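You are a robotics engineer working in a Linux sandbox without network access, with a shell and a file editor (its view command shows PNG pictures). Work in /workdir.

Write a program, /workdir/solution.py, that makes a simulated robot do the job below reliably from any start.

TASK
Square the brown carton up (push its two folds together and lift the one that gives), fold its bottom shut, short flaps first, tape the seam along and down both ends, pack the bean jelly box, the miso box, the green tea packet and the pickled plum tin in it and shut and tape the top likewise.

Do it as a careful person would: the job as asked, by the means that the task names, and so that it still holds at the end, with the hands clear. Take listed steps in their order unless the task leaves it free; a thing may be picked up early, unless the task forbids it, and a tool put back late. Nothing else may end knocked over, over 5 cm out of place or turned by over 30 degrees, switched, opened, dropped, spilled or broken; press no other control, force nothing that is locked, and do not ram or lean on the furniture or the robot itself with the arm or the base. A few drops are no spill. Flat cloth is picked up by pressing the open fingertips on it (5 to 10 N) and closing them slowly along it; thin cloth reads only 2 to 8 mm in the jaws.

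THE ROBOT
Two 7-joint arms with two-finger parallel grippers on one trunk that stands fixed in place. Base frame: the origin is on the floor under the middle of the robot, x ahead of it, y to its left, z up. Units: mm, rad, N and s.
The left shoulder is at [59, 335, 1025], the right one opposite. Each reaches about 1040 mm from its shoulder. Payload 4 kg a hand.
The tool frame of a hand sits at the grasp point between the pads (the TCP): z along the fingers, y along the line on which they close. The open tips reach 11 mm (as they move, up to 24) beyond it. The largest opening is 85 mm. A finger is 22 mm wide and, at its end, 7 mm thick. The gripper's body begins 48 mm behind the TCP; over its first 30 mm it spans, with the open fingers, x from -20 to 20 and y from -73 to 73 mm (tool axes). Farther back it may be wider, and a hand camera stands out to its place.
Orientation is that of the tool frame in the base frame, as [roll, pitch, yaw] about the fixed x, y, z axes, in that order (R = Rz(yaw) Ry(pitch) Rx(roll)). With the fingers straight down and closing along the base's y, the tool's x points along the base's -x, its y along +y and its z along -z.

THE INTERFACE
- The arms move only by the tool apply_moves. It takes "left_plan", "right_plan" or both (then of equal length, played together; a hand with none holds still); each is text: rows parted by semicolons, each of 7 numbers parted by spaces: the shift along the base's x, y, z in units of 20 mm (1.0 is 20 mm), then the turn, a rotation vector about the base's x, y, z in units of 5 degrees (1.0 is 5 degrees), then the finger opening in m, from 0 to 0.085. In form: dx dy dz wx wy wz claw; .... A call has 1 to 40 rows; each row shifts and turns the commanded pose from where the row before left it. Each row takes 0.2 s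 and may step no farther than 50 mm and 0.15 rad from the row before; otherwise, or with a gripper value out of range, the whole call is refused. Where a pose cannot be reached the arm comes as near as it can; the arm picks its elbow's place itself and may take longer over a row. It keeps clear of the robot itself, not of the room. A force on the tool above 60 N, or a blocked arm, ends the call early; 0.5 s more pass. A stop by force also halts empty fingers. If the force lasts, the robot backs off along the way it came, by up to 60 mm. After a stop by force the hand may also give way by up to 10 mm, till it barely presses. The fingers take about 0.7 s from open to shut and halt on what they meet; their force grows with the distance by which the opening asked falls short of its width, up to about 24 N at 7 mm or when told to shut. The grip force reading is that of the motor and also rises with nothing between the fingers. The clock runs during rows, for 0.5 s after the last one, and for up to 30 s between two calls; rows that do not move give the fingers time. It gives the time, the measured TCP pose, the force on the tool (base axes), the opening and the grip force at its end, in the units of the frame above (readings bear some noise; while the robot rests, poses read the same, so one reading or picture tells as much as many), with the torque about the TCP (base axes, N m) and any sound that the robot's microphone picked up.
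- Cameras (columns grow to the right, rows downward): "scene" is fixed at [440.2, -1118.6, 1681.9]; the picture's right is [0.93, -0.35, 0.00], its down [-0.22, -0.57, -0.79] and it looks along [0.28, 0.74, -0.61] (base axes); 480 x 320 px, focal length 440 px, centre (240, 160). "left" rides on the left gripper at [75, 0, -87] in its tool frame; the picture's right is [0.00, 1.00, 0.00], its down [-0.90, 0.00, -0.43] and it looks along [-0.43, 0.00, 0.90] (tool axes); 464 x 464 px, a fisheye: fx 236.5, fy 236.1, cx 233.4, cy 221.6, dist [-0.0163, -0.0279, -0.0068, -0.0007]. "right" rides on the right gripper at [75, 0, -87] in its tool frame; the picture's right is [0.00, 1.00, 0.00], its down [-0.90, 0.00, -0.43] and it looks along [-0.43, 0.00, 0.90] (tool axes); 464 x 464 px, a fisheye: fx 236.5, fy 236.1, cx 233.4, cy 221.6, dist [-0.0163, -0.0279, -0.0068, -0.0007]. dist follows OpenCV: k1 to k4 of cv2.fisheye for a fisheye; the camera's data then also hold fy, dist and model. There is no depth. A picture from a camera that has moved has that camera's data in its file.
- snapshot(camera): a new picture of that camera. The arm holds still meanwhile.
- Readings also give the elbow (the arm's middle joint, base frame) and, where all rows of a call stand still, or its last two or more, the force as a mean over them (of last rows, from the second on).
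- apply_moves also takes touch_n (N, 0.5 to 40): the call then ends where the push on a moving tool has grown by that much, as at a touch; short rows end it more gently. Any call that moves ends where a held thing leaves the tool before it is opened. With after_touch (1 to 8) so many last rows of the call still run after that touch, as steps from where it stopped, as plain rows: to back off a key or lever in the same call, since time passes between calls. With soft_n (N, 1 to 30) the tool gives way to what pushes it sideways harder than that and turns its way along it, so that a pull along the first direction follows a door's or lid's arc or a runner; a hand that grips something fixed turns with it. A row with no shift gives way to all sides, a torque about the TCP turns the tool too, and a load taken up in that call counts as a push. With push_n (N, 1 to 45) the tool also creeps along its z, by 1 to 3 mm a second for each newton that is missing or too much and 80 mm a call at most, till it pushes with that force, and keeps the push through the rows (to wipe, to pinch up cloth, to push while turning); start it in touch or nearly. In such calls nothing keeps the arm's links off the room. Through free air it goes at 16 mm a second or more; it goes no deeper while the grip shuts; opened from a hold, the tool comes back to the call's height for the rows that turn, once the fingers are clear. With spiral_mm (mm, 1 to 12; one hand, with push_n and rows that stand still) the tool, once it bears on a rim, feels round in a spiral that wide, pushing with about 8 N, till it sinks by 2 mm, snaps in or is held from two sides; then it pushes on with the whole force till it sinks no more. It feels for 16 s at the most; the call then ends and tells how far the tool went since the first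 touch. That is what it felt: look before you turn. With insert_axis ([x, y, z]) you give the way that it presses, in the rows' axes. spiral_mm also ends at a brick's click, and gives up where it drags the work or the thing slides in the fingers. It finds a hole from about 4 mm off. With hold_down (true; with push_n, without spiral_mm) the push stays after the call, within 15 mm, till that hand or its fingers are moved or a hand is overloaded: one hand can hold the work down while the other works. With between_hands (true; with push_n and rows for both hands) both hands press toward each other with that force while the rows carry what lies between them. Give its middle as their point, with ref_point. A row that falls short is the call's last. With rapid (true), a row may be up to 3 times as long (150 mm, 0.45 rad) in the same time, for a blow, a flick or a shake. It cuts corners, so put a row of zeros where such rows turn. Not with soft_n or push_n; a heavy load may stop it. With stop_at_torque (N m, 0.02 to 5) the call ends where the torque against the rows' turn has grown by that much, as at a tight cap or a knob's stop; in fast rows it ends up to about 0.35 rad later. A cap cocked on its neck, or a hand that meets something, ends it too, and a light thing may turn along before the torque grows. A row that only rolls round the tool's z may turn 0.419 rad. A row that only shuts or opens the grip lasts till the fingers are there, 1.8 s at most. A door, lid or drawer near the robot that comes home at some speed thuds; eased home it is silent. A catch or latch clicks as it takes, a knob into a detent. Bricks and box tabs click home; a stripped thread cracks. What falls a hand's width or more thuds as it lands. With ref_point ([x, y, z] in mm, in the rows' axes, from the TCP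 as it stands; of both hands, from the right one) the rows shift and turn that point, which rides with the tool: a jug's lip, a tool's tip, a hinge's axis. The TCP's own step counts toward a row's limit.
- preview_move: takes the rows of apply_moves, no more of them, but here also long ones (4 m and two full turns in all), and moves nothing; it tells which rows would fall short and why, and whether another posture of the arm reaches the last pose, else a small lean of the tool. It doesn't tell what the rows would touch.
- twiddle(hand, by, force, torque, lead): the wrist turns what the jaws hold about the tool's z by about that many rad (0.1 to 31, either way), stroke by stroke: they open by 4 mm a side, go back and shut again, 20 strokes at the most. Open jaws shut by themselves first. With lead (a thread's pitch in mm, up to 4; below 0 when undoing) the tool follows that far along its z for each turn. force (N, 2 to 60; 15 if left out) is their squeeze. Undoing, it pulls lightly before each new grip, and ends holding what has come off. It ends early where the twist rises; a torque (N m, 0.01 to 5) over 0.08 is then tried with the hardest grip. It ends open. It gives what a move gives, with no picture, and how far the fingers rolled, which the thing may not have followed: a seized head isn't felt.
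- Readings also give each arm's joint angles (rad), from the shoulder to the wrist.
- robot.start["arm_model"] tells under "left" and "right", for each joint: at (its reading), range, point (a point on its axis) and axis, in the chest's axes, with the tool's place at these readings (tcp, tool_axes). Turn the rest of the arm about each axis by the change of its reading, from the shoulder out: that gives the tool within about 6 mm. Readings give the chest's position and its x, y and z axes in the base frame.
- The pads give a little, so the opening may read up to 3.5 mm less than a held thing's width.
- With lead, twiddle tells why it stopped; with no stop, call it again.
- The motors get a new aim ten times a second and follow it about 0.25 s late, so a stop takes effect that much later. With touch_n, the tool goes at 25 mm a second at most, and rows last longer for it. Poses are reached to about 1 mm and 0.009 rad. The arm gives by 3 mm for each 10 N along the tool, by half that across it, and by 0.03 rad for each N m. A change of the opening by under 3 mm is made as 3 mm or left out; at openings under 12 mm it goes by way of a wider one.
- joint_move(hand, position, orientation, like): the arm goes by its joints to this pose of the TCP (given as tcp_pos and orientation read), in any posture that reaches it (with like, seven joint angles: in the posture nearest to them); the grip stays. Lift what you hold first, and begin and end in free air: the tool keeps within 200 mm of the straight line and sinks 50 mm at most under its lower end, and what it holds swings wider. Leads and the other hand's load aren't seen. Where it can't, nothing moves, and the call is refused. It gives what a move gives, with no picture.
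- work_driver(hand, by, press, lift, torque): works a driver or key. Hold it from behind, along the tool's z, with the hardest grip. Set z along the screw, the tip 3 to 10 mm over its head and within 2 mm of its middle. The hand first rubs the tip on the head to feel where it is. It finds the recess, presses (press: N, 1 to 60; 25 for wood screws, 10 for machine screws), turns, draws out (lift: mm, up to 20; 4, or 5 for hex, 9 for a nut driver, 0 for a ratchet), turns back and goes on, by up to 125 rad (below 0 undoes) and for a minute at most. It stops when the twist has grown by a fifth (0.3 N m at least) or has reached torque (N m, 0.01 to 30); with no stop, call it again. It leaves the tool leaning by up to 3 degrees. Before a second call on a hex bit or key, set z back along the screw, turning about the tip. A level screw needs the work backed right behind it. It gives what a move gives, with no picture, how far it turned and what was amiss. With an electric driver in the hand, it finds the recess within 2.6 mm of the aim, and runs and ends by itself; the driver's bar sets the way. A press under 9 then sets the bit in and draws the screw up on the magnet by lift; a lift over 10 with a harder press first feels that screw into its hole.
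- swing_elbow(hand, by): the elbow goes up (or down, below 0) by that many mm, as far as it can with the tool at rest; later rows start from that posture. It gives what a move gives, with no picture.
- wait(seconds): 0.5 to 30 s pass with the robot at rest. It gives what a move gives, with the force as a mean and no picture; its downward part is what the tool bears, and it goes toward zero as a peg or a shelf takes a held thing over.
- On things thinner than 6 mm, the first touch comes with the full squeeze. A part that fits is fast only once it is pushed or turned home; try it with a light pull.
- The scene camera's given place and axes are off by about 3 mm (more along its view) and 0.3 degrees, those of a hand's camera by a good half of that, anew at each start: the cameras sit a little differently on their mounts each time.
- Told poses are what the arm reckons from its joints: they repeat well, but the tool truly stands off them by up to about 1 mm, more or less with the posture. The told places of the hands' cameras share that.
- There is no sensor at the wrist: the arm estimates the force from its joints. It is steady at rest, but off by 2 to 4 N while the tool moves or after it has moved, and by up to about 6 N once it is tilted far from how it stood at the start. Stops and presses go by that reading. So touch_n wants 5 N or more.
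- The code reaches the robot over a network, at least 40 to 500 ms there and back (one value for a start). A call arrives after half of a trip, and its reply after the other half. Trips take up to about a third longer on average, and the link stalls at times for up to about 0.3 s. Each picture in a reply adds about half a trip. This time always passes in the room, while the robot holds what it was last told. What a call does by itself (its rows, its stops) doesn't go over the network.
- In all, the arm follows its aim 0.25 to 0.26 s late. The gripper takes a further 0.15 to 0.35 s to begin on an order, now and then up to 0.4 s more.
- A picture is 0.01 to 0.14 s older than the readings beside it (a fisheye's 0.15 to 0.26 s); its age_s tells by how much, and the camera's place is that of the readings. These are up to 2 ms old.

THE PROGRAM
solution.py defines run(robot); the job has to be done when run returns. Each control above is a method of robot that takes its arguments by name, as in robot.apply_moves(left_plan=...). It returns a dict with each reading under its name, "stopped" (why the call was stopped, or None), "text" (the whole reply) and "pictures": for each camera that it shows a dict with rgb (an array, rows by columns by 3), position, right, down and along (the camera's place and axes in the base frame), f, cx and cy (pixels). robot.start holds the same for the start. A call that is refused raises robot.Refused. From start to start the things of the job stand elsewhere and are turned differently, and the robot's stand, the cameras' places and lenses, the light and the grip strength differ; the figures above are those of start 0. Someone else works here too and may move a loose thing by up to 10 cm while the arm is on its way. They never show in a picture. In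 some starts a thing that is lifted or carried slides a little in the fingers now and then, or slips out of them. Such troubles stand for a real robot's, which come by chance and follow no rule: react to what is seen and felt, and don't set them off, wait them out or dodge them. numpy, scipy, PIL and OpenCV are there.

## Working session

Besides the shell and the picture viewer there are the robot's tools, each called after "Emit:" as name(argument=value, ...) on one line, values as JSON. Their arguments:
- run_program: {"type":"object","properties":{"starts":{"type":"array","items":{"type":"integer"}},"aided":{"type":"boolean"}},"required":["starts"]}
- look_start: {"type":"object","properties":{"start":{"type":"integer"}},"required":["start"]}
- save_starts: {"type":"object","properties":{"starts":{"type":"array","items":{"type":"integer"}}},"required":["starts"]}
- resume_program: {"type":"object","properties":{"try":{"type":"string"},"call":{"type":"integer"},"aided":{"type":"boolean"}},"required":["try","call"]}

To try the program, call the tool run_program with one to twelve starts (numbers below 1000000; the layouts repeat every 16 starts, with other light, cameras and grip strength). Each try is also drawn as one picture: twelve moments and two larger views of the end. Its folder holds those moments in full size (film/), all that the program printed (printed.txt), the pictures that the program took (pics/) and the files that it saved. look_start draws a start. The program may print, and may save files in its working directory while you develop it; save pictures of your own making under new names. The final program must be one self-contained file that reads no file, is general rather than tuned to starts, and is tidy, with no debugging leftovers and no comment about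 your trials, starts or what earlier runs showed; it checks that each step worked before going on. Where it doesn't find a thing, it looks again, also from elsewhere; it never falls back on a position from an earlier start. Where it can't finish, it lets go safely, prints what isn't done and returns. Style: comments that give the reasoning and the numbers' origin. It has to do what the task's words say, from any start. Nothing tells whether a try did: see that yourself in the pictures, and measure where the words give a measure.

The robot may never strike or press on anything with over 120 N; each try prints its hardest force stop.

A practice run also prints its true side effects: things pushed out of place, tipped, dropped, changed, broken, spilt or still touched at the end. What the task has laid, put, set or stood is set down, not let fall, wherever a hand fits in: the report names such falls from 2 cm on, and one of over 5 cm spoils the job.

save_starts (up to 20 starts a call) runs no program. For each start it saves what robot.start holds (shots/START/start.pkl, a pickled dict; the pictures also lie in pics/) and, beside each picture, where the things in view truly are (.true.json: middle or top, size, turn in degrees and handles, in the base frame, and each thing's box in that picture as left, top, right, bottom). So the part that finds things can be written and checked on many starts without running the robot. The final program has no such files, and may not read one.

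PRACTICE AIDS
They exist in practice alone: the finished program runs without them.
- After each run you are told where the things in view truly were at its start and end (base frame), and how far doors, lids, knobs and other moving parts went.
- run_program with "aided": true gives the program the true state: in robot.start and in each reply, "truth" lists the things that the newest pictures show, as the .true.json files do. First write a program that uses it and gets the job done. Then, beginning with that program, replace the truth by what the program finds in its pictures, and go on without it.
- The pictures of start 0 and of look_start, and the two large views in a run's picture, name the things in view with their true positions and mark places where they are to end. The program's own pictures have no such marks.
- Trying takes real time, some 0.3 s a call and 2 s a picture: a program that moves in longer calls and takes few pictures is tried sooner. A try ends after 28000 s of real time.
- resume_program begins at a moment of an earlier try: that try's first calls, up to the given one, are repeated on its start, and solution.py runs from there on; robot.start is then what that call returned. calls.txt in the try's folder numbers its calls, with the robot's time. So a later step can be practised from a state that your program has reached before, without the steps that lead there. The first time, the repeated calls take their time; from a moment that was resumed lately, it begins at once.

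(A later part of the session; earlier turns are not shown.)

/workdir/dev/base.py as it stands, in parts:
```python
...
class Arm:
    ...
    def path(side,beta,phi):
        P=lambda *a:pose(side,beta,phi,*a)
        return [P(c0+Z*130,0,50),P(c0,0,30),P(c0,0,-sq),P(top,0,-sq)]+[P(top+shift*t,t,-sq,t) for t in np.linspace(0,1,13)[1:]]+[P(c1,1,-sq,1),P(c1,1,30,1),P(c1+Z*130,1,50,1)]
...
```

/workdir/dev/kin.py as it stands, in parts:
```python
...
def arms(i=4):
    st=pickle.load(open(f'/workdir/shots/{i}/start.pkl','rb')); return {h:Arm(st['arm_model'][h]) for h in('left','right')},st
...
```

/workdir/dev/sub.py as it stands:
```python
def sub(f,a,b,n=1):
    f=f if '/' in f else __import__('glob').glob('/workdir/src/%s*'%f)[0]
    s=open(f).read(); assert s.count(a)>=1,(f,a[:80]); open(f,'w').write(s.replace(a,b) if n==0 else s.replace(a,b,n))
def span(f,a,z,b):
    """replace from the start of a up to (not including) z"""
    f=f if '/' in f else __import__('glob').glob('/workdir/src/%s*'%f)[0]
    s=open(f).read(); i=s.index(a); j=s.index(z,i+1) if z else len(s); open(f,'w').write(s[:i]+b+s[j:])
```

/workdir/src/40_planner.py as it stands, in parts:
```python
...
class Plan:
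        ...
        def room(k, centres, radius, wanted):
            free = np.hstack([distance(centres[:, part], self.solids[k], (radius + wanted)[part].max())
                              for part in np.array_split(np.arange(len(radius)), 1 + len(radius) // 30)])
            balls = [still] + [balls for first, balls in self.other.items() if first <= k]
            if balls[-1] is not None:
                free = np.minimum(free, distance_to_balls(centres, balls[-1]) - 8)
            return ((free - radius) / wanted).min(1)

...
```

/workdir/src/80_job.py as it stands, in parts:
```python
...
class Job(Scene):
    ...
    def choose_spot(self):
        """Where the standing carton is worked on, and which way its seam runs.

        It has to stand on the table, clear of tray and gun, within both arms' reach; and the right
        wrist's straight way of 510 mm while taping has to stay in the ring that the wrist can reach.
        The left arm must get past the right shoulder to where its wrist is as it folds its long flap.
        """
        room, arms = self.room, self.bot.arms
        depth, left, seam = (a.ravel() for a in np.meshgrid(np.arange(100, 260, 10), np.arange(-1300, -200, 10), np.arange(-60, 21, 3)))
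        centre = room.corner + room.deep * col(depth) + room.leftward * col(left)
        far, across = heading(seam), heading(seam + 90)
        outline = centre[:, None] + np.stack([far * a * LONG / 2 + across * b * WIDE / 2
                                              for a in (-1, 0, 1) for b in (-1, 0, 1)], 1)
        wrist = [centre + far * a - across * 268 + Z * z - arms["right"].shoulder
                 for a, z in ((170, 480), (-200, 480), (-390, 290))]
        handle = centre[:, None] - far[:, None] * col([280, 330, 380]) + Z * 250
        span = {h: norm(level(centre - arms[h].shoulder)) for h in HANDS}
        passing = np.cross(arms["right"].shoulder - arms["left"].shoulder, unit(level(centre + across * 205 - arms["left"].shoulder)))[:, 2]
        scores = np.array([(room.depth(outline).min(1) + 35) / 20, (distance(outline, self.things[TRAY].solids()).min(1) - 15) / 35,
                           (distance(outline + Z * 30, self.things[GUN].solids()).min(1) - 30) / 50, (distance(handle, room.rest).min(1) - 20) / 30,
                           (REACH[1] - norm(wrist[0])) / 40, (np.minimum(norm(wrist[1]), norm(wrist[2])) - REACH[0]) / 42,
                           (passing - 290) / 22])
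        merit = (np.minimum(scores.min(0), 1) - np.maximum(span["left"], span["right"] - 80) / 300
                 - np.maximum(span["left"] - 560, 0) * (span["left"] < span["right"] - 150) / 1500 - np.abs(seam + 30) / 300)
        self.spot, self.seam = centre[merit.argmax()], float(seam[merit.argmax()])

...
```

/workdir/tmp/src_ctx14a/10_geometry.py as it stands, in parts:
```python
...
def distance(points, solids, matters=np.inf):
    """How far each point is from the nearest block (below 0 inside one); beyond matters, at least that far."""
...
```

```bash
cd /workdir; cat dev/spots.py; cat tmp/spotmap.py | head -30; grep -h "spot" runs/065_start411/log.txt runs/065_start410/log.txt runs/065_start413/log.txt; tail -5 runs/065_start411/log.txt | cut -c1-300; python3 tmp/flatmap.py "[10,11,13,9,15,4]"
```

```text
"""plan scores for steps 5..7 at given spots: spots.py name 'python list of (layout,x,y,seam,seed)' (x None = own choice)"""
import sys,os; sys.path.insert(0,'/workdir/dev'); os.environ['STAND']='1'
from mock import *
def one(a):
    i,x,y,seam,seed=a[:5]; last=a[5] if len(a)>5 else 7; G,r=make(i,99); t=time.time(); job=G['Job'](r); job.bot.random=np.random.default_rng(seed); job.survey(); job.choose_spot()
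    if x is not None: job.spot,job.seam=np.array([x,y,740.]),seam
    job.carton=G['Carton'](job.spot,G['turn'](G['Z'],job.seam),90).resting(); out=[]; draws=''
    try:
        for k,f in ((5,job.fold_three),(6,job.fold_last),(7,job.tape)):
            if k>last: break
            f()
            if k==5:
                p=next(iter(job.folds.values())); hp=next(iter(job.folds)); ho=G['OTHER'][hp]
                draws=hp[0]+' '+' '.join('%.2f'%d[p.best[hp]] for d in p.draws[:6])+' | '+' '.join('%.2f'%d[p.best[ho]] for d in p.draws[6:9])
    except G['Trouble'] as e: out.append(str(e))
    L=G['LOG']; sc=[l.split()[1][0]+l.split()[3][0]+re.search(r'=(\d\.\d\d)',l).group(1)+('*' if l.count(' 0.')+l.count(' -')+l.count(' reach')+l.count(' 1.')>1 else '') for l in L if l.startswith(' plan')]
    why=[l.strip()[5:150] for l in L if 'why' in l]
    return '%2d %4.0f %4.0f %3.0f s%d | %s %s | %s (%.0fs)'%(i,*job.spot[:2],job.seam,seed,' '.join(sc),' '.join(out),draws,time.time()-t)+''.join('\n        '+w for w in why[-2:])
if __name__=='__main__':
    from multiprocessing import Pool
    with open('/workdir/tmp/%s.txt'%sys.argv[1],'w') as f:
        for s in Pool(2).imap(one,eval(sys.argv[2])): f.write(s+'\n'); f.flush()
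import sys,os; sys.path.insert(0,'/workdir/dev'); os.environ['STAND']='1'
from mock import *
import cv2
ims=[]
for i in (10,11,13):
    G,r=make(i,99); job=G['Job'](r); job.survey(); job.choose_spot()
    im=np.full((560,520,3),255,np.uint8); P=lambda p:(int(330-p[1]*.4),int(500-p[0]*.4))
    def draw(sol,c):
        for q in G['corners'](sol): cv2.polylines(im,[cv2.convexHull(np.array([P(p) for p in q]))],True,c,1)
    draw(job.room.table,(0,120,200)); draw(job.room.rest,(120,120,120))
    for t in job.things.values(): draw(t.solids(),(0,160,0))
    draw(G['Carton'](job.spot,G['turn'](G['Z'],job.seam),90).resting().solids(),(0,0,255))
    for h in G['HANDS']: cv2.circle(im,P(job.bot.arms[h].shoulder),4,(0,0,0),-1); cv2.circle(im,P(job.bot.arms[h].shoulder),int(800*.4),(255,200,200),1)
    cv2.putText(im,'%d %s %d'%(i,job.spot[:2].round(),job.seam),(5,15),0,.5,(0,0,0)); ims.append(im)
cv2.imwrite('/workdir/tmp/m.png',np.hstack(ims))
   spot [651.5 253.8 740. ] -30.0
   spot [602.  219.5 740. ] -30.0
   spot [636.6 197.1 740. ] -30.0
      why: -0.49 apart fold13 [   0    0 -165]-[ 87  12 -91] ; 0.93 l span6 [ -7 -46   7] s22
FAILED 5 fold the bottom's short flaps and a long one call 94 NoWay('no way to fold a long flap') 
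PRINT As I went to fold the bottom's short flaps and a long one: no way to fold a long flap.
PRINT Not done: fold the bottom's short flaps and a long one; fold its last flap; tape the bottom; put the tape gun back and check the seam; turn the carton over; put it in place; pack the bean jelly box; pack the miso box; pack the green tea packet; pack the pickled plum tin; fold the top's short f
== END call 94 t=420 {'rip': 0, 'snap': 0}
60 -3 5 [8.05, 1.24, 2.37, 14.32, 1.04, 1.32, 1.11, 1.25, 1.04, 9.0]
50 0 15 [6.16, 1.03, 15.61, 9.06, 1.01, 1.9, 3.88, 2.32, 1.06, 9.0]
80 9 5 [7.24, 1.14, 4.42, 13.25, 1.01, 2.16, 4.33, 2.79, 1.46, 9.0]
40 -6 -5 [3.49, 4.98, 13.9, 13.17, 0.98, 0.96, 2.15, 1.92, 0.94, 9.0]
40 3 0 [3.16, 4.72, 16.7, 15.35, 1.0, 1.32, 2.46, 1.74, 1.01, 9.0]
40 0 0 [4.41, 5.55, 11.24, 8.8, 1.48, 2.96, 7.44, 4.99, 2.65, 9.0]
```

View /workdir/tmp/m.png

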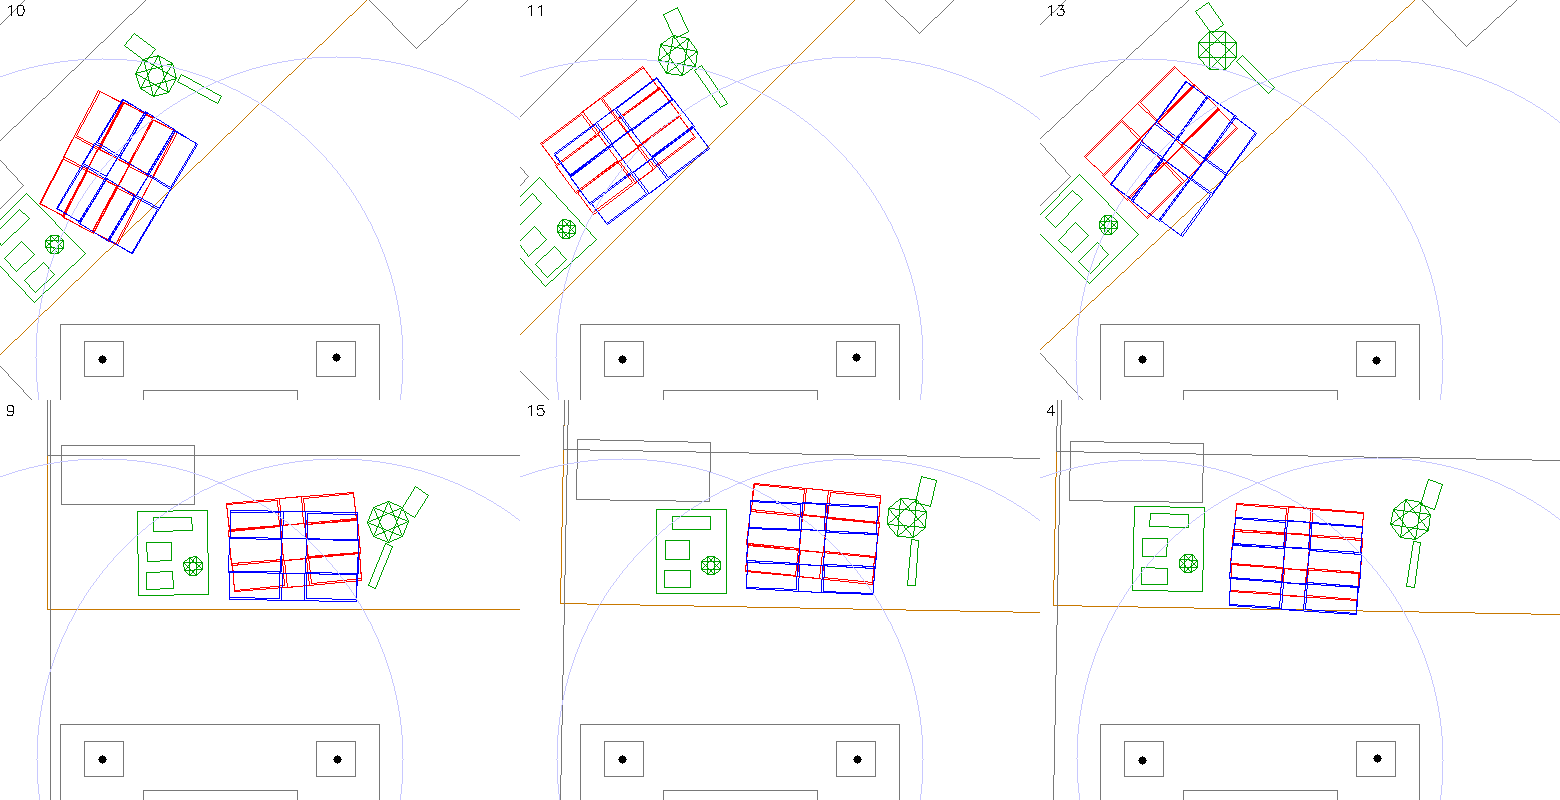

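```bash
cd /workdir; time python3 dev/spots.py a "[(11,x,y,s,seed) for x,y,s in [(617,285,-27),(617,285,-24),(631,271,-27),(624,278,-27),(631,271,-30),(638,264,-27)] for seed in (0,1)]"; cut -c1-170 tmp/a.txt
```

```text
11  617  285 -27 s0 | fs0.84 fs0.99 fl0.91* fl1.00 st1.00 tt1.00 ts0.94  | r 1.00 0.84 0.36 0.29 0.00 0.33 | 0.56 0.63 0.76 (34s)
11  617  285 -27 s1 | fs1.00 fs1.00 fl0.34* fl1.00 st1.00 tt1.00 ts0.96  | r 1.00 0.53 1.00 0.51 0.53 0.27 | 0.14 0.78 1.00 (35s)
        0.34 apart fold13 [   0    0 -205]-[ 87 -12 -91] ; 0.97 r reach fold13 ; 0.98 l fold10 [   0    0 -102] s19
11  617  285 -24 s0 | fs0.83 fs1.00 fl0.97* fl1.00 st1.00 tt1.00 ts1.00  | r 0.96 0.62 0.75 0.35 0.99 0.61 | 0.19 0.74 0.51 (24s)
11  617  285 -24 s1 | fs0.95 fs1.00 fl0.91* fl1.00 st1.00 tt1.00 ts1.00  | r 1.00 0.70 0.28 0.75 0.95 1.00 | 0.60 0.61 0.66 (37s)
11  631  271 -27 s0 | fs0.84 fs1.00 fl0.92* fl1.00 st1.00 tt1.00 ts1.00  | r 1.00 0.90 0.29 0.62 0.00 0.74 | 0.50 0.64 0.63 (23s)
11  631  271 -27 s1 | fs0.94 fs1.00 fl0.97* fl1.00 st1.00 tt1.00 ts1.00  | r 0.97 0.65 0.00 0.25 1.00 0.71 | 0.21 0.74 0.57 (33s)
11  624  278 -27 s0 | fs1.00 fs1.00 fl0.93* fl0.57 st1.00 tt1.00 ts0.81  | r 0.92 0.95 0.45 0.34 0.00 0.62 | 0.39 0.70 1.00 (44s)
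        0.57 l still spread28 [ -7 -26  17]
11  624  278 -27 s1 | fs1.00 fs1.00 fl0.94* fl1.00 st1.00 tt1.00 ts1.00  | r 1.00 0.85 0.37 0.57 0.00 0.74 | 0.16 0.78 0.75 (35s)
11  631  271 -30 s0 | fs1.00 fs1.00 fl0.89* fl1.00 st1.00 tt1.00 ts0.96  | r 1.00 0.77 0.33 0.78 0.26 0.77 | 0.67 0.59 1.00 (36s)
11  631  271 -30 s1 | fs1.00 fs1.00 fl0.91* fl1.00 st1.00 tt1.00 ts0.92  | r 1.00 0.86 0.30 1.00 0.45 0.64 | 0.50 0.66 0.94 (35s)
11  638  264 -27 s0 | fs0.94 fs1.00 fl0.42* fl1.00 st1.00 tt1.00 ts1.00  | r 1.00 0.59 0.52 0.33 1.00 0.66 | 0.75 0.09 0.70 (35s)
        0.42 apart fold13 [   0    0 -205]-[  58   34 -152] ; 0.93 l catch3 [ -7 -46   7] s22 ; 1.00 r reach fold13
11  638  264 -27 s1 | fs0.67* fs0.99 fl0.97* fl1.00 st1.00 tt1.00 ts1.00  | r 0.95 0.93 0.35 0.06 0.01 0.16 | 0.26 0.74 0.72 (26s)
        0.67 l still fold6 link7 ; 0.68 l reach start0 ; 0.98 l fold11 [-42 -15 -93] s13
real	3m21.511s
user	6m32.187s
sys	0m2.170s
```

```bash
cd /workdir; cat > tmp/e2.py <<'EOF'
import sys; sys.path.insert(0,'dev')
from sub import *
sub('80', '''(passing - 290) / 22])''', '''(distance(wrist[2] + arms["right"].shoulder, room.rest) - 45) / 25, (passing - 290) / 22])''')
EOF
python3 tmp/e2.py; python3 dev/mock.py all 1 | cut -c1-60; python3 dev/build.py; cat dev/logs.sh
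```

```text
 0 spot [ 611. -116.  740.] -42.0  | == END call 0 t=0 {'rip
 1 spot [611. -85. 740.] -39.0  | == END call 0 t=0 {'rip': 
 2 spot [ 610.3 -119.   740. ] -42.0  | == END call 0 t=0 {'
 3 spot [ 366.7 -573.   740. ] -21.0  | == END call 0 t=0 {'
 4 spot [608.5 -13.  740. ] -30.0  | == END call 0 t=0 {'rip
 5 spot [ 605.2 -130.   740. ] -45.0  | == END call 0 t=0 {'
 6 spot [ 610. -140.  740.] -45.0  | == END call 0 t=0 {'rip
 7 spot [ 613.3 -109.   740. ] -42.0  | == END call 0 t=0 {'
 8 spot [ 355.9 -508.8  740. ] -12.0  | == END call 0 t=0 {'
 9 spot [ 607. -156.  740.] -48.0  | == END call 0 t=0 {'rip
10 spot [607.2 221.9 740. ] -30.0  | == END call 0 t=0 {'rip
11 spot [637.7 263.7 740. ] -30.0  | == END call 0 t=0 {'rip
12 spot [ 366.  -575.4  740. ] -21.0  | == END call 0 t=0 {'
13 spot [607.1 222.2 740. ] -30.0  | == END call 0 t=0 {'rip
14 spot [ 612. -130.  740.] -45.0  | == END call 0 t=0 {'rip
15 spot [ 611.5 -150.   740. ] -48.0  | == END call 0 t=0 {'
#!/bin/bash
# logs of the last run (all starts), from step $1 on
n=$(ls /workdir/runs | tail -1 | cut -c1-3); n=${3:-$n}
for d in /workdir/runs/${n}_*; do echo "#### $d"; awk -v k=${1:-0} '/^== [0-9]/{on=($2>=k)} /^FAILED/{on=1} on' $d/log.txt | cut -c1-${2:-200}; done
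```

```bash
cd /workdir; sed -i 's/room.rest) - 45) \/ 25, (passing/room.rest) - 42) \/ 22, (passing/' src/80_job.py; python3 dev/mock.py 10,11,13 1 | cut -c1-60; cat tmp/spotsc.py
```

```text
10 spot [607.2 221.9 740. ] -30.0  | == END call 0 t=0 {'rip
11 spot [630.6 270.8 740. ] -30.0  | == END call 0 t=0 {'rip
13 spot [607.1 222.2 740. ] -30.0  | == END call 0 t=0 {'rip
import sys,os,inspect,textwrap; sys.path.insert(0,'/workdir/dev'); os.environ['STAND']='1'
from mock import *
src=open('/workdir/src/80_job.py').read(); i=src.index('    def choose_spot'); j=src.index('    def handier')
code=textwrap.dedent(src[i:j])+'    return centre,seam,scores,merit\n'
for i in eval(sys.argv[1]):
    G,r=make(i,99); job=G['Job'](r); job.survey(); exec(code,G); c,s,sc,m=G['choose_spot'](job)
    print(i,'best',job.spot[:2].round(),job.seam,np.round(sc[:,m.argmax()],2).tolist(),round(m.max(),2))
    for x,y,a in eval(sys.argv[2]):
        k=(np.linalg.norm(c[:,:2]-(x,y),axis=1)+abs(s-a)*10).argmin(); print('   ',c[k,:2].round(),s[k],np.round(sc[:,k],2).tolist(),round(m[k],2))
```

```bash
cd /workdir; python3 dev/build.py
```

```text
(no output)
```

Emit:
run_program(starts=[496,499,500,501,502,504,505,506,507,508,509,511], aided=true)

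```text
start 496: the program ran to its end; ended at 1048 s after 442 calls; force stops 0; side effects: none; picture: runs/072_start496/film.png
truly, at the start (base frame, mm): bean jelly box middle [735.0, 153.0, 758.0], turned -95.0 degrees; brown carton inside top [680.0, -75.0, 818.0], turned -108.0 degrees; miso box middle [661.0, 199.0, 764.0], turned -95.0 degrees; green tea packet middle [580.0, 206.0, 762.0], turned -95.0 degrees; pickled plum tin middle [609.0, 107.0, 765.0], turned -95.0 degrees; brown carton back bottom flap middle [592.0, -204.0, 751.0], turned to 0.0 degrees (shut 90.0, open 0.0); brown carton back wall middle [677.0, -231.0, 751.0], turned to 178.0 degrees (shut 90.0, open 0.0); green tray middle [654.0, 160.0, 747.0], turned -95.0 degrees; brown carton right wall middle [666.0, -265.0, 744.0], turned to 2.0 degrees (shut 90.0, open 0.0); brown carton front bottom flap middle [638.0, -61.0, 742.0], turned to 0.0 degrees (shut 90.0, open 0.0); brown carton left bottom flap middle [652.0, -29.0, 748.0], turned to 0.0 degrees (shut 90.0, open 0.0); brown carton left wall middle [733.0, -55.0, 748.0], turned to 2.0 degrees (shut 90.0, open 0.0); brown carton back top flap middle [761.0, -258.0, 751.0], turned to 0.0 degrees (shut 90.0, open 0.0); brown carton front top flap middle [807.0, -116.0, 742.0], turned to 0.0 degrees (shut 90.0, open 0.0); brown carton left top flap middle [814.0, -81.0, 748.0], turned to 0.0 degrees (shut 90.0, open 0.0)
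truly, at the end (base frame, mm): brown carton middle [561.0, -174.0, 792.0], turned 137.0 degrees; red tape gun middle [708.0, -487.0, 769.0], turned 15.0 degrees; brown carton right top flap middle [559.0, -65.0, 839.0], turned to 90.0 degrees (shut 90.0, open 0.0); brown carton right wall middle [531.0, -39.0, 792.0], turned to 87.6 degrees (shut 90.0, open 0.0); brown carton back top flap middle [636.0, -86.0, 843.0], turned to 90.3 degrees (shut 90.0, open 0.0); yellow t-shirt middle [885.0, -708.0, 772.0], its own corners (two of the hem, then the upper outer ends) [[879.0, -629.0, 741.0], [888.0, -702.0, 741.0], [786.0, -757.0, 741.0], [961.0, -654.0, 741.0]], the middle of its top edge [861.0, -792.0, 745.0], 20% lying open; brown carton front top flap middle [588.0, -147.0, 843.0], turned to 90.3 degrees (shut 90.0, open 0.0); brown carton left wall middle [693.0, -193.0, 792.0], turned to 87.6 degrees (shut 90.0, open 0.0); brown carton back wall middle [663.0, -59.0, 792.0], turned to 92.4 degrees (shut 90.0, open 0.0); brown carton left top flap middle [664.0, -168.0, 839.0], turned to 90.0 degrees (shut 90.0, open 0.0); green tray middle [654.0, 160.0, 747.0], turned -95.0 degrees
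truly, parts that move: brown carton back bottom flap turns from 90 (shut) to 0 (open) degrees: 0 at the start, -0.1 to 90.5 on the way, 90 at the end; brown carton back wall turns from 90 (shut) to 0 (open) degrees: 178 at the start, 45 to 178 on the way, 92.4 at the end; brown carton right wall turns from 90 (shut) to 0 (open) degrees: 2 at the start, 2 to 135 on the way, 87.6 at the end; brown carton front bottom flap turns from 90 (shut) to 0 (open) degrees: 0 at the start, 0 to 90.3 on the way, 90 at the end; brown carton left bottom flap turns from 90 (shut) to 0 (open) degrees: 0 at the start, 0 to 115.4 on the way, 89.7 at the end; brown carton left wall turns from 90 (shut) to 0 (open) degrees: 2 at the start, 2 to 135 on the way, 87.6 at the end; brown carton back top flap turns from 90 (shut) to 0 (open) degrees: 0 at the start, -2.3 to 90.4 on the way, 90.3 at the end; brown carton front top flap turns from 90 (shut) to 0 (open) degrees: 0 at the start, -0.2 to 90.3 on the way, 90.3 at the end

start 499: the program ran to its end; ended at 1264 s after 567 calls; force stops 0; side effects: none; picture: runs/072_start499/film.png
truly, at the start (base frame, mm): brown carton middle [414.0, -622.0, 742.0], turned -150.0 degrees; bean jelly box middle [642.0, -309.0, 758.0], turned -26.0 degrees; brown carton inside top [391.0, -584.0, 818.0], turned -150.0 degrees; miso box middle [572.0, -361.0, 764.0], turned -26.0 degrees; green tea packet middle [535.0, -435.0, 762.0], turned -26.0 degrees; pickled plum tin middle [638.0, -443.0, 765.0], turned -26.0 degrees; brown carton left wall middle [444.0, -604.0, 748.0], turned to 2.0 degrees (shut 90.0, open 0.0); brown carton left bottom flap middle [401.0, -531.0, 748.0], turned to 0.0 degrees (shut 90.0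, open 0.0); brown carton front bottom flap middle [369.0, -545.0, 742.0], turned to 0.0 degrees (shut 90.0, open 0.0); brown carton left top flap middle [487.0, -678.0, 748.0], turned to 0.0 degrees (shut 90.0, open 0.0); brown carton front top flap middle [459.0, -699.0, 742.0], turned to 0.0 degrees (shut 90.0, open 0.0); brown carton back wall middle [284.0, -698.0, 751.0], turned to 178.0 degrees (shut 90.0, open 0.0); brown carton back bottom flap middle [240.0, -621.0, 751.0], turned to 0.0 degrees (shut 90.0, open 0.0); brown carton back top flap middle [329.0, -775.0, 751.0], turned to 0.0 degrees (shut 90.0, open 0.0); brown carton right wall middle [254.0, -716.0, 744.0], turned to 2.0 degrees (shut 90.0, open 0.0); brown carton right bottom flap middle [211.0, -642.0, 744.0], turned to -0.0 degrees (shut 90.0, open 0.0)
truly, at the end (base frame, mm): brown carton middle [409.0, -501.0, 792.0], turned -22.0 degrees; brown carton inside top [381.0, -572.0, 748.0], turned -22.0 degrees; red tape gun middle [106.0, -938.0, 769.0], turned -41.0 degrees; brown carton front top flap middle [395.0, -536.0, 843.0], turned to 90.0 degrees (shut 90.0, open 0.0); brown carton left top flap middle [315.0, -545.0, 839.0], turned to 89.7 degrees (shut 90.0, open 0.0); brown carton back top flap middle [372.0, -610.0, 843.0], turned to 89.6 degrees (shut 90.0, open 0.0); brown carton left wall middle [279.0, -532.0, 792.0], turned to 87.8 degrees (shut 90.0, open 0.0); brown carton back wall middle [358.0, -646.0, 792.0], turned to 92.2 degrees (shut 90.0, open 0.0); yellow t-shirt middle [126.0, -1198.0, 772.0], its own corners (two of the hem, then the upper outer ends) [[177.0, -1137.0, 741.0], [132.0, -1195.0, 741.0], [21.0, -1162.0, 741.0], [218.0, -1212.0, 741.0]],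 the middle of its top edge [49.0, -1240.0, 745.0], 20% lying open; green tray middle [606.0, -383.0, 747.0], turned -26.0 degrees
truly, parts that move: brown carton left wall turns from 90 (shut) to 0 (open) degrees: 2 at the start, 2 to 135.1 on the way, 87.8 at the end; brown carton left bottom flap turns from 90 (shut) to 0 (open) degrees: 0 at the start, -0.1 to 117 on the way, 89.7 at the end; brown carton front bottom flap turns from 90 (shut) to 0 (open) degrees: 0 at the start, -0.1 to 90.5 on the way, 90 at the end; brown carton left top flap turns from 90 (shut) to 0 (open) degrees: 0 at the start, 0 to 97.9 on the way, 89.7 at the end; brown carton front top flap turns from 90 (shut) to 0 (open) degrees: 0 at the start, -2.2 to 90.3 on the way, 90 at the end; brown carton back wall turns from 90 (shut) to 0 (open) degrees: 178 at the start, 45 to 178 on the way, 92.2 at the end; brown carton back bottom flap turns from 90 (shut) to 0 (open) degrees: 0 at the start, 0 to 90.4 on the way, 90 at the end; brown carton back top flap turns from 90 (shut) to 0 (open) degrees: 0 at the start, 0 to 90.3 on the way, 89.6 at the end

start 500: the program ran to its end; ended at 1507 s after 677 calls; force stops 0; side effects: none; picture: runs/072_start500/film.png
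truly, at the start (base frame, mm): brown carton middle [657.0, -30.0, 742.0], turned -94.0 degrees; bean jelly box middle [741.0, 260.0, 758.0], turned -91.0 degrees; brown carton inside top [613.0, -27.0, 818.0], turned -94.0 degrees; miso box middle [663.0, 301.0, 764.0], turned -91.0 degrees; green tea packet middle [581.0, 302.0, 762.0], turned -91.0 degrees; pickled plum tin middle [618.0, 206.0, 765.0], turned -91.0 degrees; green tray middle [659.0, 261.0, 747.0], turned -91.0 degrees; brown carton back bottom flap middle [558.0, -173.0, 751.0], turned to 0.0 degrees (shut 90.0, open 0.0); brown carton front bottom flap middle [569.0, -23.0, 742.0], turned to 0.0 degrees (shut 90.0, open 0.0); brown carton back wall middle [647.0, -179.0, 751.0], turned to 178.0 degrees (shut 90.0, open 0.0); brown carton left bottom flap middle [575.0, 11.0, 748.0], turned to 0.0 degrees (shut 90.0, open 0.0); brown carton left wall middle [660.0, 5.0, 748.0], turned to 2.0 degrees (shut 90.0, open 0.0); brown carton back top flap middle [735.0, -186.0, 751.0], turned to 0.0 degrees (shut 90.0, open 0.0)
truly, at the end (base frame, mm): brown carton middle [585.0, -71.0, 792.0], turned 154.0 degrees; brown carton back top flap middle [631.0, 35.0, 843.0], turned to 90.2 degrees (shut 90.0, open 0.0); brown carton right top flap middle [551.0, 33.0, 839.0], turned to 89.9 degrees (shut 90.0, open 0.0); red tape gun middle [694.0, -424.0, 769.0], turned -6.0 degrees; brown carton back wall middle [648.0, 69.0, 792.0], turned to 92.2 degrees (shut 90.0, open 0.0); brown carton front top flap middle [602.0, -37.0, 843.0], turned to 89.6 degrees (shut 90.0, open 0.0); brown carton right wall middle [517.0, 49.0, 792.0], turned to 87.8 degrees (shut 90.0, open 0.0); brown carton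 left top flap middle [682.0, -35.0, 839.0], turned to 89.9 degrees (shut 90.0, open 0.0); green tray middle [659.0, 261.0, 747.0], turned -91.0 degrees; brown carton left wall middle [717.0, -50.0, 792.0], turned to 87.8 degrees (shut 90.0, open 0.0); brown carton front bottom flap middle [602.0, -37.0, 742.0], turned to 90.0 degrees (shut 90.0, open 0.0); yellow t-shirt middle [886.0, -608.0, 772.0], its own corners (two of the hem, then the upper outer ends) [[879.0, -529.0, 741.0], [888.0, -601.0, 741.0], [786.0, -657.0, 741.0], [961.0, -553.0, 741.0]], the middle of its top edge [861.0, -692.0, 745.0], 20% lying open; tea towel middle [895.0, 333.0, 757.0], its own corners [[934.0, 461.0, 741.0], [906.0, 368.0, 741.0], [786.0, 241.0, 741.0], [999.0, 277.0, 741.0]], 30% lying open
truly, parts that move: brown carton back bottom flap turns from 90 (shut) to 0 (open) degrees: 0 at the start, 0 to 90.5 on the way, 90 at the end; brown carton front bottom flap turns from 90 (shut) to 0 (open) degrees: 0 at the start, -0.1 to 90.3 on the way, 90 at the end; brown carton back wall turns from 90 (shut) to 0 (open) degrees: 178 at the start, 45 to 178 on the way, 92.2 at the end; brown carton left bottom flap turns from 90 (shut) to 0 (open) degrees: 0 at the start, -0.3 to 116.5 on the way, 89.7 at the end; brown carton left wall turns from 90 (shut) to 0 (open) degrees: 2 at the start, 2 to 135 on the way, 87.8 at the end; brown carton back top flap turns from 90 (shut) to 0 (open) degrees: 0 at the start, -0.9 to 90.3 on the way, 90.2 at the end; brown carton left top flap turns from 90 (shut) to 0 (open) degrees: 0 at the start, -1.1 to 101.9 on the way, 89.9 at the end; brown carton right bottom flap turns from 90 (shut) to 0 (open) degrees: -0 at the start, -0.1 to 115.5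 on the way, 89.7 at the end

start 501: the program ran to its end; ended at 187 s after 46 calls; force stops 0; side effects: none; picture: runs/072_start501/film.png
truly, at the start (base frame, mm): brown carton middle [686.0, -80.0, 742.0], turned -82.0 degrees; bean jelly box middle [723.0, 153.0, 758.0], turned -90.0 degrees; brown carton inside top [642.0, -86.0, 818.0], turned -82.0 degrees; miso box middle [646.0, 194.0, 764.0], turned -90.0 degrees; green tea packet middle [564.0, 195.0, 762.0], turned -90.0 degrees; pickled plum tin middle [601.0, 98.0, 765.0], turned -90.0 degrees; brown carton back bottom flap middle [619.0, -241.0, 751.0], turned to 0.0 degrees (shut 90.0, open 0.0); brown carton right bottom flap middle [627.0, -275.0, 744.0], turned to -0.0 degrees (shut 90.0, open 0.0); brown carton front bottom flap middle [598.0, -92.0, 742.0], turned to 0.0 degrees (shut 90.0, open 0.0); brown carton left bottom flap middle [597.0, -57.0, 748.0], turned to 0.0 degrees (shut 90.0, open 0.0); green tray middle [641.0, 154.0, 747.0], turned -90.0 degrees; brown carton back wall middle [707.0, -229.0, 751.0], turned to 178.0 degrees (shut 90.0, open 0.0); brown carton right wall middle [712.0, -264.0, 744.0], turned to 2.0 degrees (shut 90.0, open 0.0); brown carton left wall middle [681.0, -46.0, 748.0], turned to 2.0 degrees (shut 90.0, open 0.0); brown carton back top flap middle [795.0, -217.0, 751.0], turned to 0.0 degrees (shut 90.0, open 0.0); brown carton front top flap middle [774.0, -68.0, 742.0], turned to 0.0 degrees (shut 90.0, open 0.0)
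truly, at the end (base frame, mm): brown carton middle [569.0, -58.0, 742.0], turned -85.0 degrees; bean jelly box middle [723.0, 159.0, 758.0], turned -90.0 degrees; brown carton inside top [524.0, -62.0, 818.0], turned -85.0 degrees; miso box middle [645.0, 199.0, 764.0], turned -90.0 degrees; green tea packet middle [562.0, 199.0, 762.0], turned -90.0 degrees; pickled plum tin middle [601.0, 103.0, 765.0], turned -90.0 degrees; brown carton right wall middle [584.0, -242.0, 744.0], turned to 2.0 degrees (shut 90.0, open 0.0); brown carton right top flap middle [669.0, -235.0, 744.0], turned to -0.1 degrees (shut 90.0, open 0.0); brown carton back wall middle [581.0, -207.0, 751.0], turned to 178.0 degrees (shut 90.0, open 0.0); red tape gun middle [723.0, -473.0, 769.0], turned -13.0 degrees; brown carton back top flap middle [670.0, -200.0, 751.0], turned to 0.5 degrees (shut 90.0, open 0.0); brown carton right bottom flap middle [499.0, -249.0, 744.0], turned to 0.1 degrees (shut 90.0, open 0.0); brown carton back bottom flap middle [493.0, -215.0, 751.0], turned to 0.3 degrees (shut 90.0, open 0.0); brown carton left bottom flap middle [481.0, -30.0, 748.0], turned to 0.1 degrees (shut 90.0, open 0.0); brown carton front bottom flap middle [480.0, -65.0, 742.0], turned to 0.0 degrees (shut 90.0, open 0.0); brown carton left wall middle [566.0, -23.0, 748.0], turned to 2.0 degrees (shut 90.0, open 0.0)
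truly, parts that move: brown carton back bottom flap turns from 90 (shut) to 0 (open) degrees: 0 at the start, 0 to 0.3 on the way, 0.3 at the end; brown carton right bottom flap turns from 90 (shut) to 0 (open) degrees: -0 at the start, -0 to 0.1 on the way, 0.1 at the end; brown carton front bottom flap turns from 90 (shut) to 0 (open) degrees: 0 at the start, 0 to 0 on the way, 0 at the end; brown carton left bottom flap turns from 90 (shut) to 0 (open) degrees: 0 at the start, 0 to 0.1 on the way, 0.1 at the end; brown carton back wall turns from 90 (shut) to 0 (open) degrees: 178 at the start, 178 to 178 on the way, 178 at the end; brown carton right wall turns from 90 (shut) to 0 (open) degrees: 2 at the start, 2 to 2 on the way, 2 at the end; brown carton left wall turns from 90 (shut) to 0 (open) degrees: 2 at the start, 2 to 2 on the way, 2 at the end; brown carton back top flap turns from 90 (shut) to 0 (open) degrees: 0 at the start, 0 to 0.7 on the way, 0.5 at the end

start 502: the program ran to its end; ended at 358 s after 96 calls; force stops 0; side effects: none; picture: runs/072_start502/film.png
truly, at the start (base frame, mm): bean jelly box middle [728.0, 142.0, 758.0], turned -92.0 degrees; brown carton inside top [625.0, -87.0, 818.0], turned -100.0 degrees; miso box middle [651.0, 184.0, 764.0], turned -92.0 degrees; green tea packet middle [569.0, 187.0, 762.0], turned -92.0 degrees; pickled plum tin middle [604.0, 90.0, 765.0], turned -92.0 degrees; brown carton back bottom flap middle [555.0, -227.0, 751.0], turned to 0.0 degrees (shut 90.0, open 0.0); brown carton back wall middle [642.0, -243.0, 751.0], turned to 178.0 degrees (shut 90.0, open 0.0); brown carton front bottom flap middle [581.0, -79.0, 742.0], turned to 0.0 degrees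 (shut 90.0, open 0.0); brown carton left bottom flap middle [592.0, -46.0, 748.0], turned to 0.0 degrees (shut 90.0, open 0.0); green tray middle [646.0, 144.0, 747.0], turned -92.0 degrees; brown carton left wall middle [675.0, -61.0, 748.0], turned to 2.0 degrees (shut 90.0, open 0.0); brown carton back top flap middle [730.0, -258.0, 751.0], turned to 0.0 degrees (shut 90.0, open 0.0); brown carton front top flap middle [756.0, -111.0, 742.0], turned to 0.0 degrees (shut 90.0, open 0.0); brown carton left top flap middle [759.0, -76.0, 748.0], turned to 0.0 degrees (shut 90.0, open 0.0); red tape gun middle [688.0, -453.0, 769.0], turned -4.0 degrees
truly, at the end (base frame, mm): bean jelly box middle [746.0, 237.0, 758.0], turned -98.0 degrees; brown carton inside top [505.0, 23.0, 818.0], turned -96.0 degrees; miso box middle [673.0, 286.0, 764.0], turned -97.0 degrees; green tea packet middle [592.0, 295.0, 762.0], turned -97.0 degrees; pickled plum tin middle [618.0, 196.0, 765.0], turned -97.0 degrees; brown carton front top flap middle [638.0, 10.0, 742.0], turned to 0.0 degrees (shut 90.0, open 0.0); brown carton left top flap middle [638.0, 45.0, 752.0], turned to 0.3 degrees (shut 90.0, open 0.0); brown carton back top flap middle [623.0, -139.0, 758.0], turned to 0.2 degrees (shut 90.0, open 0.0); brown carton left wall middle [553.0, 54.0, 752.0], turned to 4.9 degrees (shut 90.0, open 0.0); brown carton left bottom flap middle [469.0, 62.0, 752.0], turned to 0.5 degrees (shut 90.0, open 0.0); brown carton back wall middle [535.0, -130.0, 759.0], turned to 175.1 degrees (shut 90.0, open 0.0); brown carton front bottom flap middle [461.0, 27.0, 742.0], turned to -0.0 degrees (shut 90.0, open 0.0); brown carton back bottom flap middle [447.0, -122.0, 758.0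], turned to 0.0 degrees (shut 90.0, open 0.0); green tray middle [665.0, 249.0, 747.0], turned -98.0 degrees; tea towel middle [896.0, 233.0, 757.0], its own corners [[934.0, 361.0, 741.0], [906.0, 267.0, 741.0], [787.0, 146.0, 741.0], [999.0, 176.0, 741.0]], 30% lying open; red tape gun middle [688.0, -453.0, 769.0], turned -4.0 degrees
truly, parts that move: brown carton back bottom flap turns from 90 (shut) to 0 (open) degrees: 0 at the start, 0 to 0 on the way, 0 at the end; brown carton back wall turns from 90 (shut) to 0 (open) degrees: 178 at the start, 137.5 to 178 on the way, 175.1 at the end; brown carton front bottom flap turns from 90 (shut) to 0 (open) degrees: 0 at the start, -0.8 to 0 on the way, -0 at the end; brown carton left bottom flap turns from 90 (shut) to 0 (open) degrees: 0 at the start, 0 to 1.2 on the way, 0.5 at the end; brown carton left wall turns from 90 (shut) to 0 (open) degrees: 2 at the start, 2 to 42.6 on the way, 4.9 at the end; brown carton back top flap turns from 90 (shut) to 0 (open) degrees: 0 at the start, 0 to 0.2 on the way, 0.2 at the end; brown carton front top flap turns from 90 (shut) to 0 (open) degrees: 0 at the start, 0 to 0 on the way, 0 at the end; brown carton left top flap turns from 90 (shut) to 0 (open) degrees: 0 at the start, 0 to 0.3 on the way, 0.3 at the end

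start 504: the program ran to its end; ended at 1101 s after 468 calls; force stops 0; side effects: none; picture: runs/072_start504/film.png
truly, at the start (base frame, mm): bean jelly box middle [666.0, -284.0, 758.0], turned -57.0 degrees; brown carton inside top [398.0, -538.0, 818.0], turned -159.0 degrees; miso box middle [579.0, -293.0, 764.0], turned -57.0 degrees; green tea packet middle [510.0, -338.0, 762.0], turned -57.0 degrees; pickled plum tin middle [594.0, -398.0, 765.0], turned -57.0 degrees; brown carton left bottom flap middle [416.0, -488.0, 748.0], turned to 0.0 degrees (shut 90.0, open 0.0); brown carton front bottom flap middle [382.0, -497.0, 742.0], turned to 0.0 degrees (shut 90.0, open 0.0); brown carton left wall middle [447.0, -567.0, 748.0], turned to 2.0 degrees (shut 90.0, open 0.0); brown carton back bottom flap middle [242.0, -552.0, 751.0], turned to 0.0 degrees (shut 90.0, open 0.0); brown carton back wall middle [275.0, -635.0, 751.0], turned to 178.0 degrees (shut 90.0, open 0.0); brown carton right bottom flap middle [211.0, -569.0, 744.0], turned to -0.0 degrees (shut 90.0, open 0.0); brown carton left top flap middle [478.0, -646.0, 748.0], turned to 0.0 degrees (shut 90.0, open 0.0); brown carton front top flap middle [447.0, -663.0, 742.0], turned to 0.0 degrees (shut 90.0, open 0.0); brown carton back top flap middle [307.0, -717.0, 751.0], turned to 0.0 degrees (shut 90.0, open 0.0); green tray middle [598.0, -329.0, 747.0], turned -57.0 degrees
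truly, at the end (base frame, mm): brown carton middle [375.0, -435.0, 792.0], turned -12.0 degrees; red tape gun middle [157.0, -836.0, 769.0], turned -51.0 degrees; brown carton front top flap middle [367.0, -473.0, 843.0], turned to 90.3 degrees (shut 90.0, open 0.0); brown carton left top flap middle [289.0, -494.0, 839.0], turned to 90.0 degrees (shut 90.0, open 0.0); brown carton left wall middle [252.0, -487.0, 792.0], turned to 87.7 degrees (shut 90.0, open 0.0); brown carton back top flap middle [356.0, -549.0, 843.0], turned to 90.1 degrees (shut 90.0, open 0.0); brown carton right top flap middle [433.0, -528.0, 839.0], turned to 90.0 degrees (shut 90.0, open 0.0); brown carton back wall middle [347.0, -587.0, 792.0], turned to 92.3 degrees (shut 90.0, open 0.0); yellow t-shirt middle [90.0, -1162.0, 772.0], its own corners (two of the hem, then the upper outer ends) [[142.0, -1102.0, 741.0], [97.0, -1159.0, 741.0], [-14.0, -1126.0, 741.0], [182.0, -1177.0, 741.0]], the middle of its top edge [14.0, -1204.0, 745.0], 20% lying open; green tray middle [598.0, -329.0, 747.0], turned -57.0 degrees
truly, parts that move: brown carton left bottom flap turns from 90 (shut) to 0 (open) degrees: 0 at the start, 0 to 117.7 on the way, 89.7 at the end; brown carton front bottom flap turns from 90 (shut) to 0 (open) degrees: 0 at the start, 0 to 90.5 on the way, 90 at the end; brown carton left wall turns from 90 (shut) to 0 (open) degrees: 2 at the start, 2 to 135.1 on the way, 87.7 at the end; brown carton back bottom flap turns from 90 (shut) to 0 (open) degrees: 0 at the start, 0 to 90.4 on the way, 90 at the end; brown carton back wall turns from 90 (shut) to 0 (open) degrees: 178 at the start, 45 to 178 on the way, 92.3 at the end; brown carton right bottom flap turns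 from 90 (shut) to 0 (open) degrees: -0 at the start, -0 to 113.7 on the way, 89.7 at the end; brown carton left top flap turns from 90 (shut) to 0 (open) degrees: 0 at the start, 0 to 98.2 on the way, 90 at the end; brown carton front top flap turns from 90 (shut) to 0 (open) degrees: 0 at the start, -2.7 to 90.5 on the way, 90.3 at the end

start 505: the program ran to its end; ended at 1092 s after 417 calls; force stops 0; side effects: none; picture: runs/072_start505/film.png
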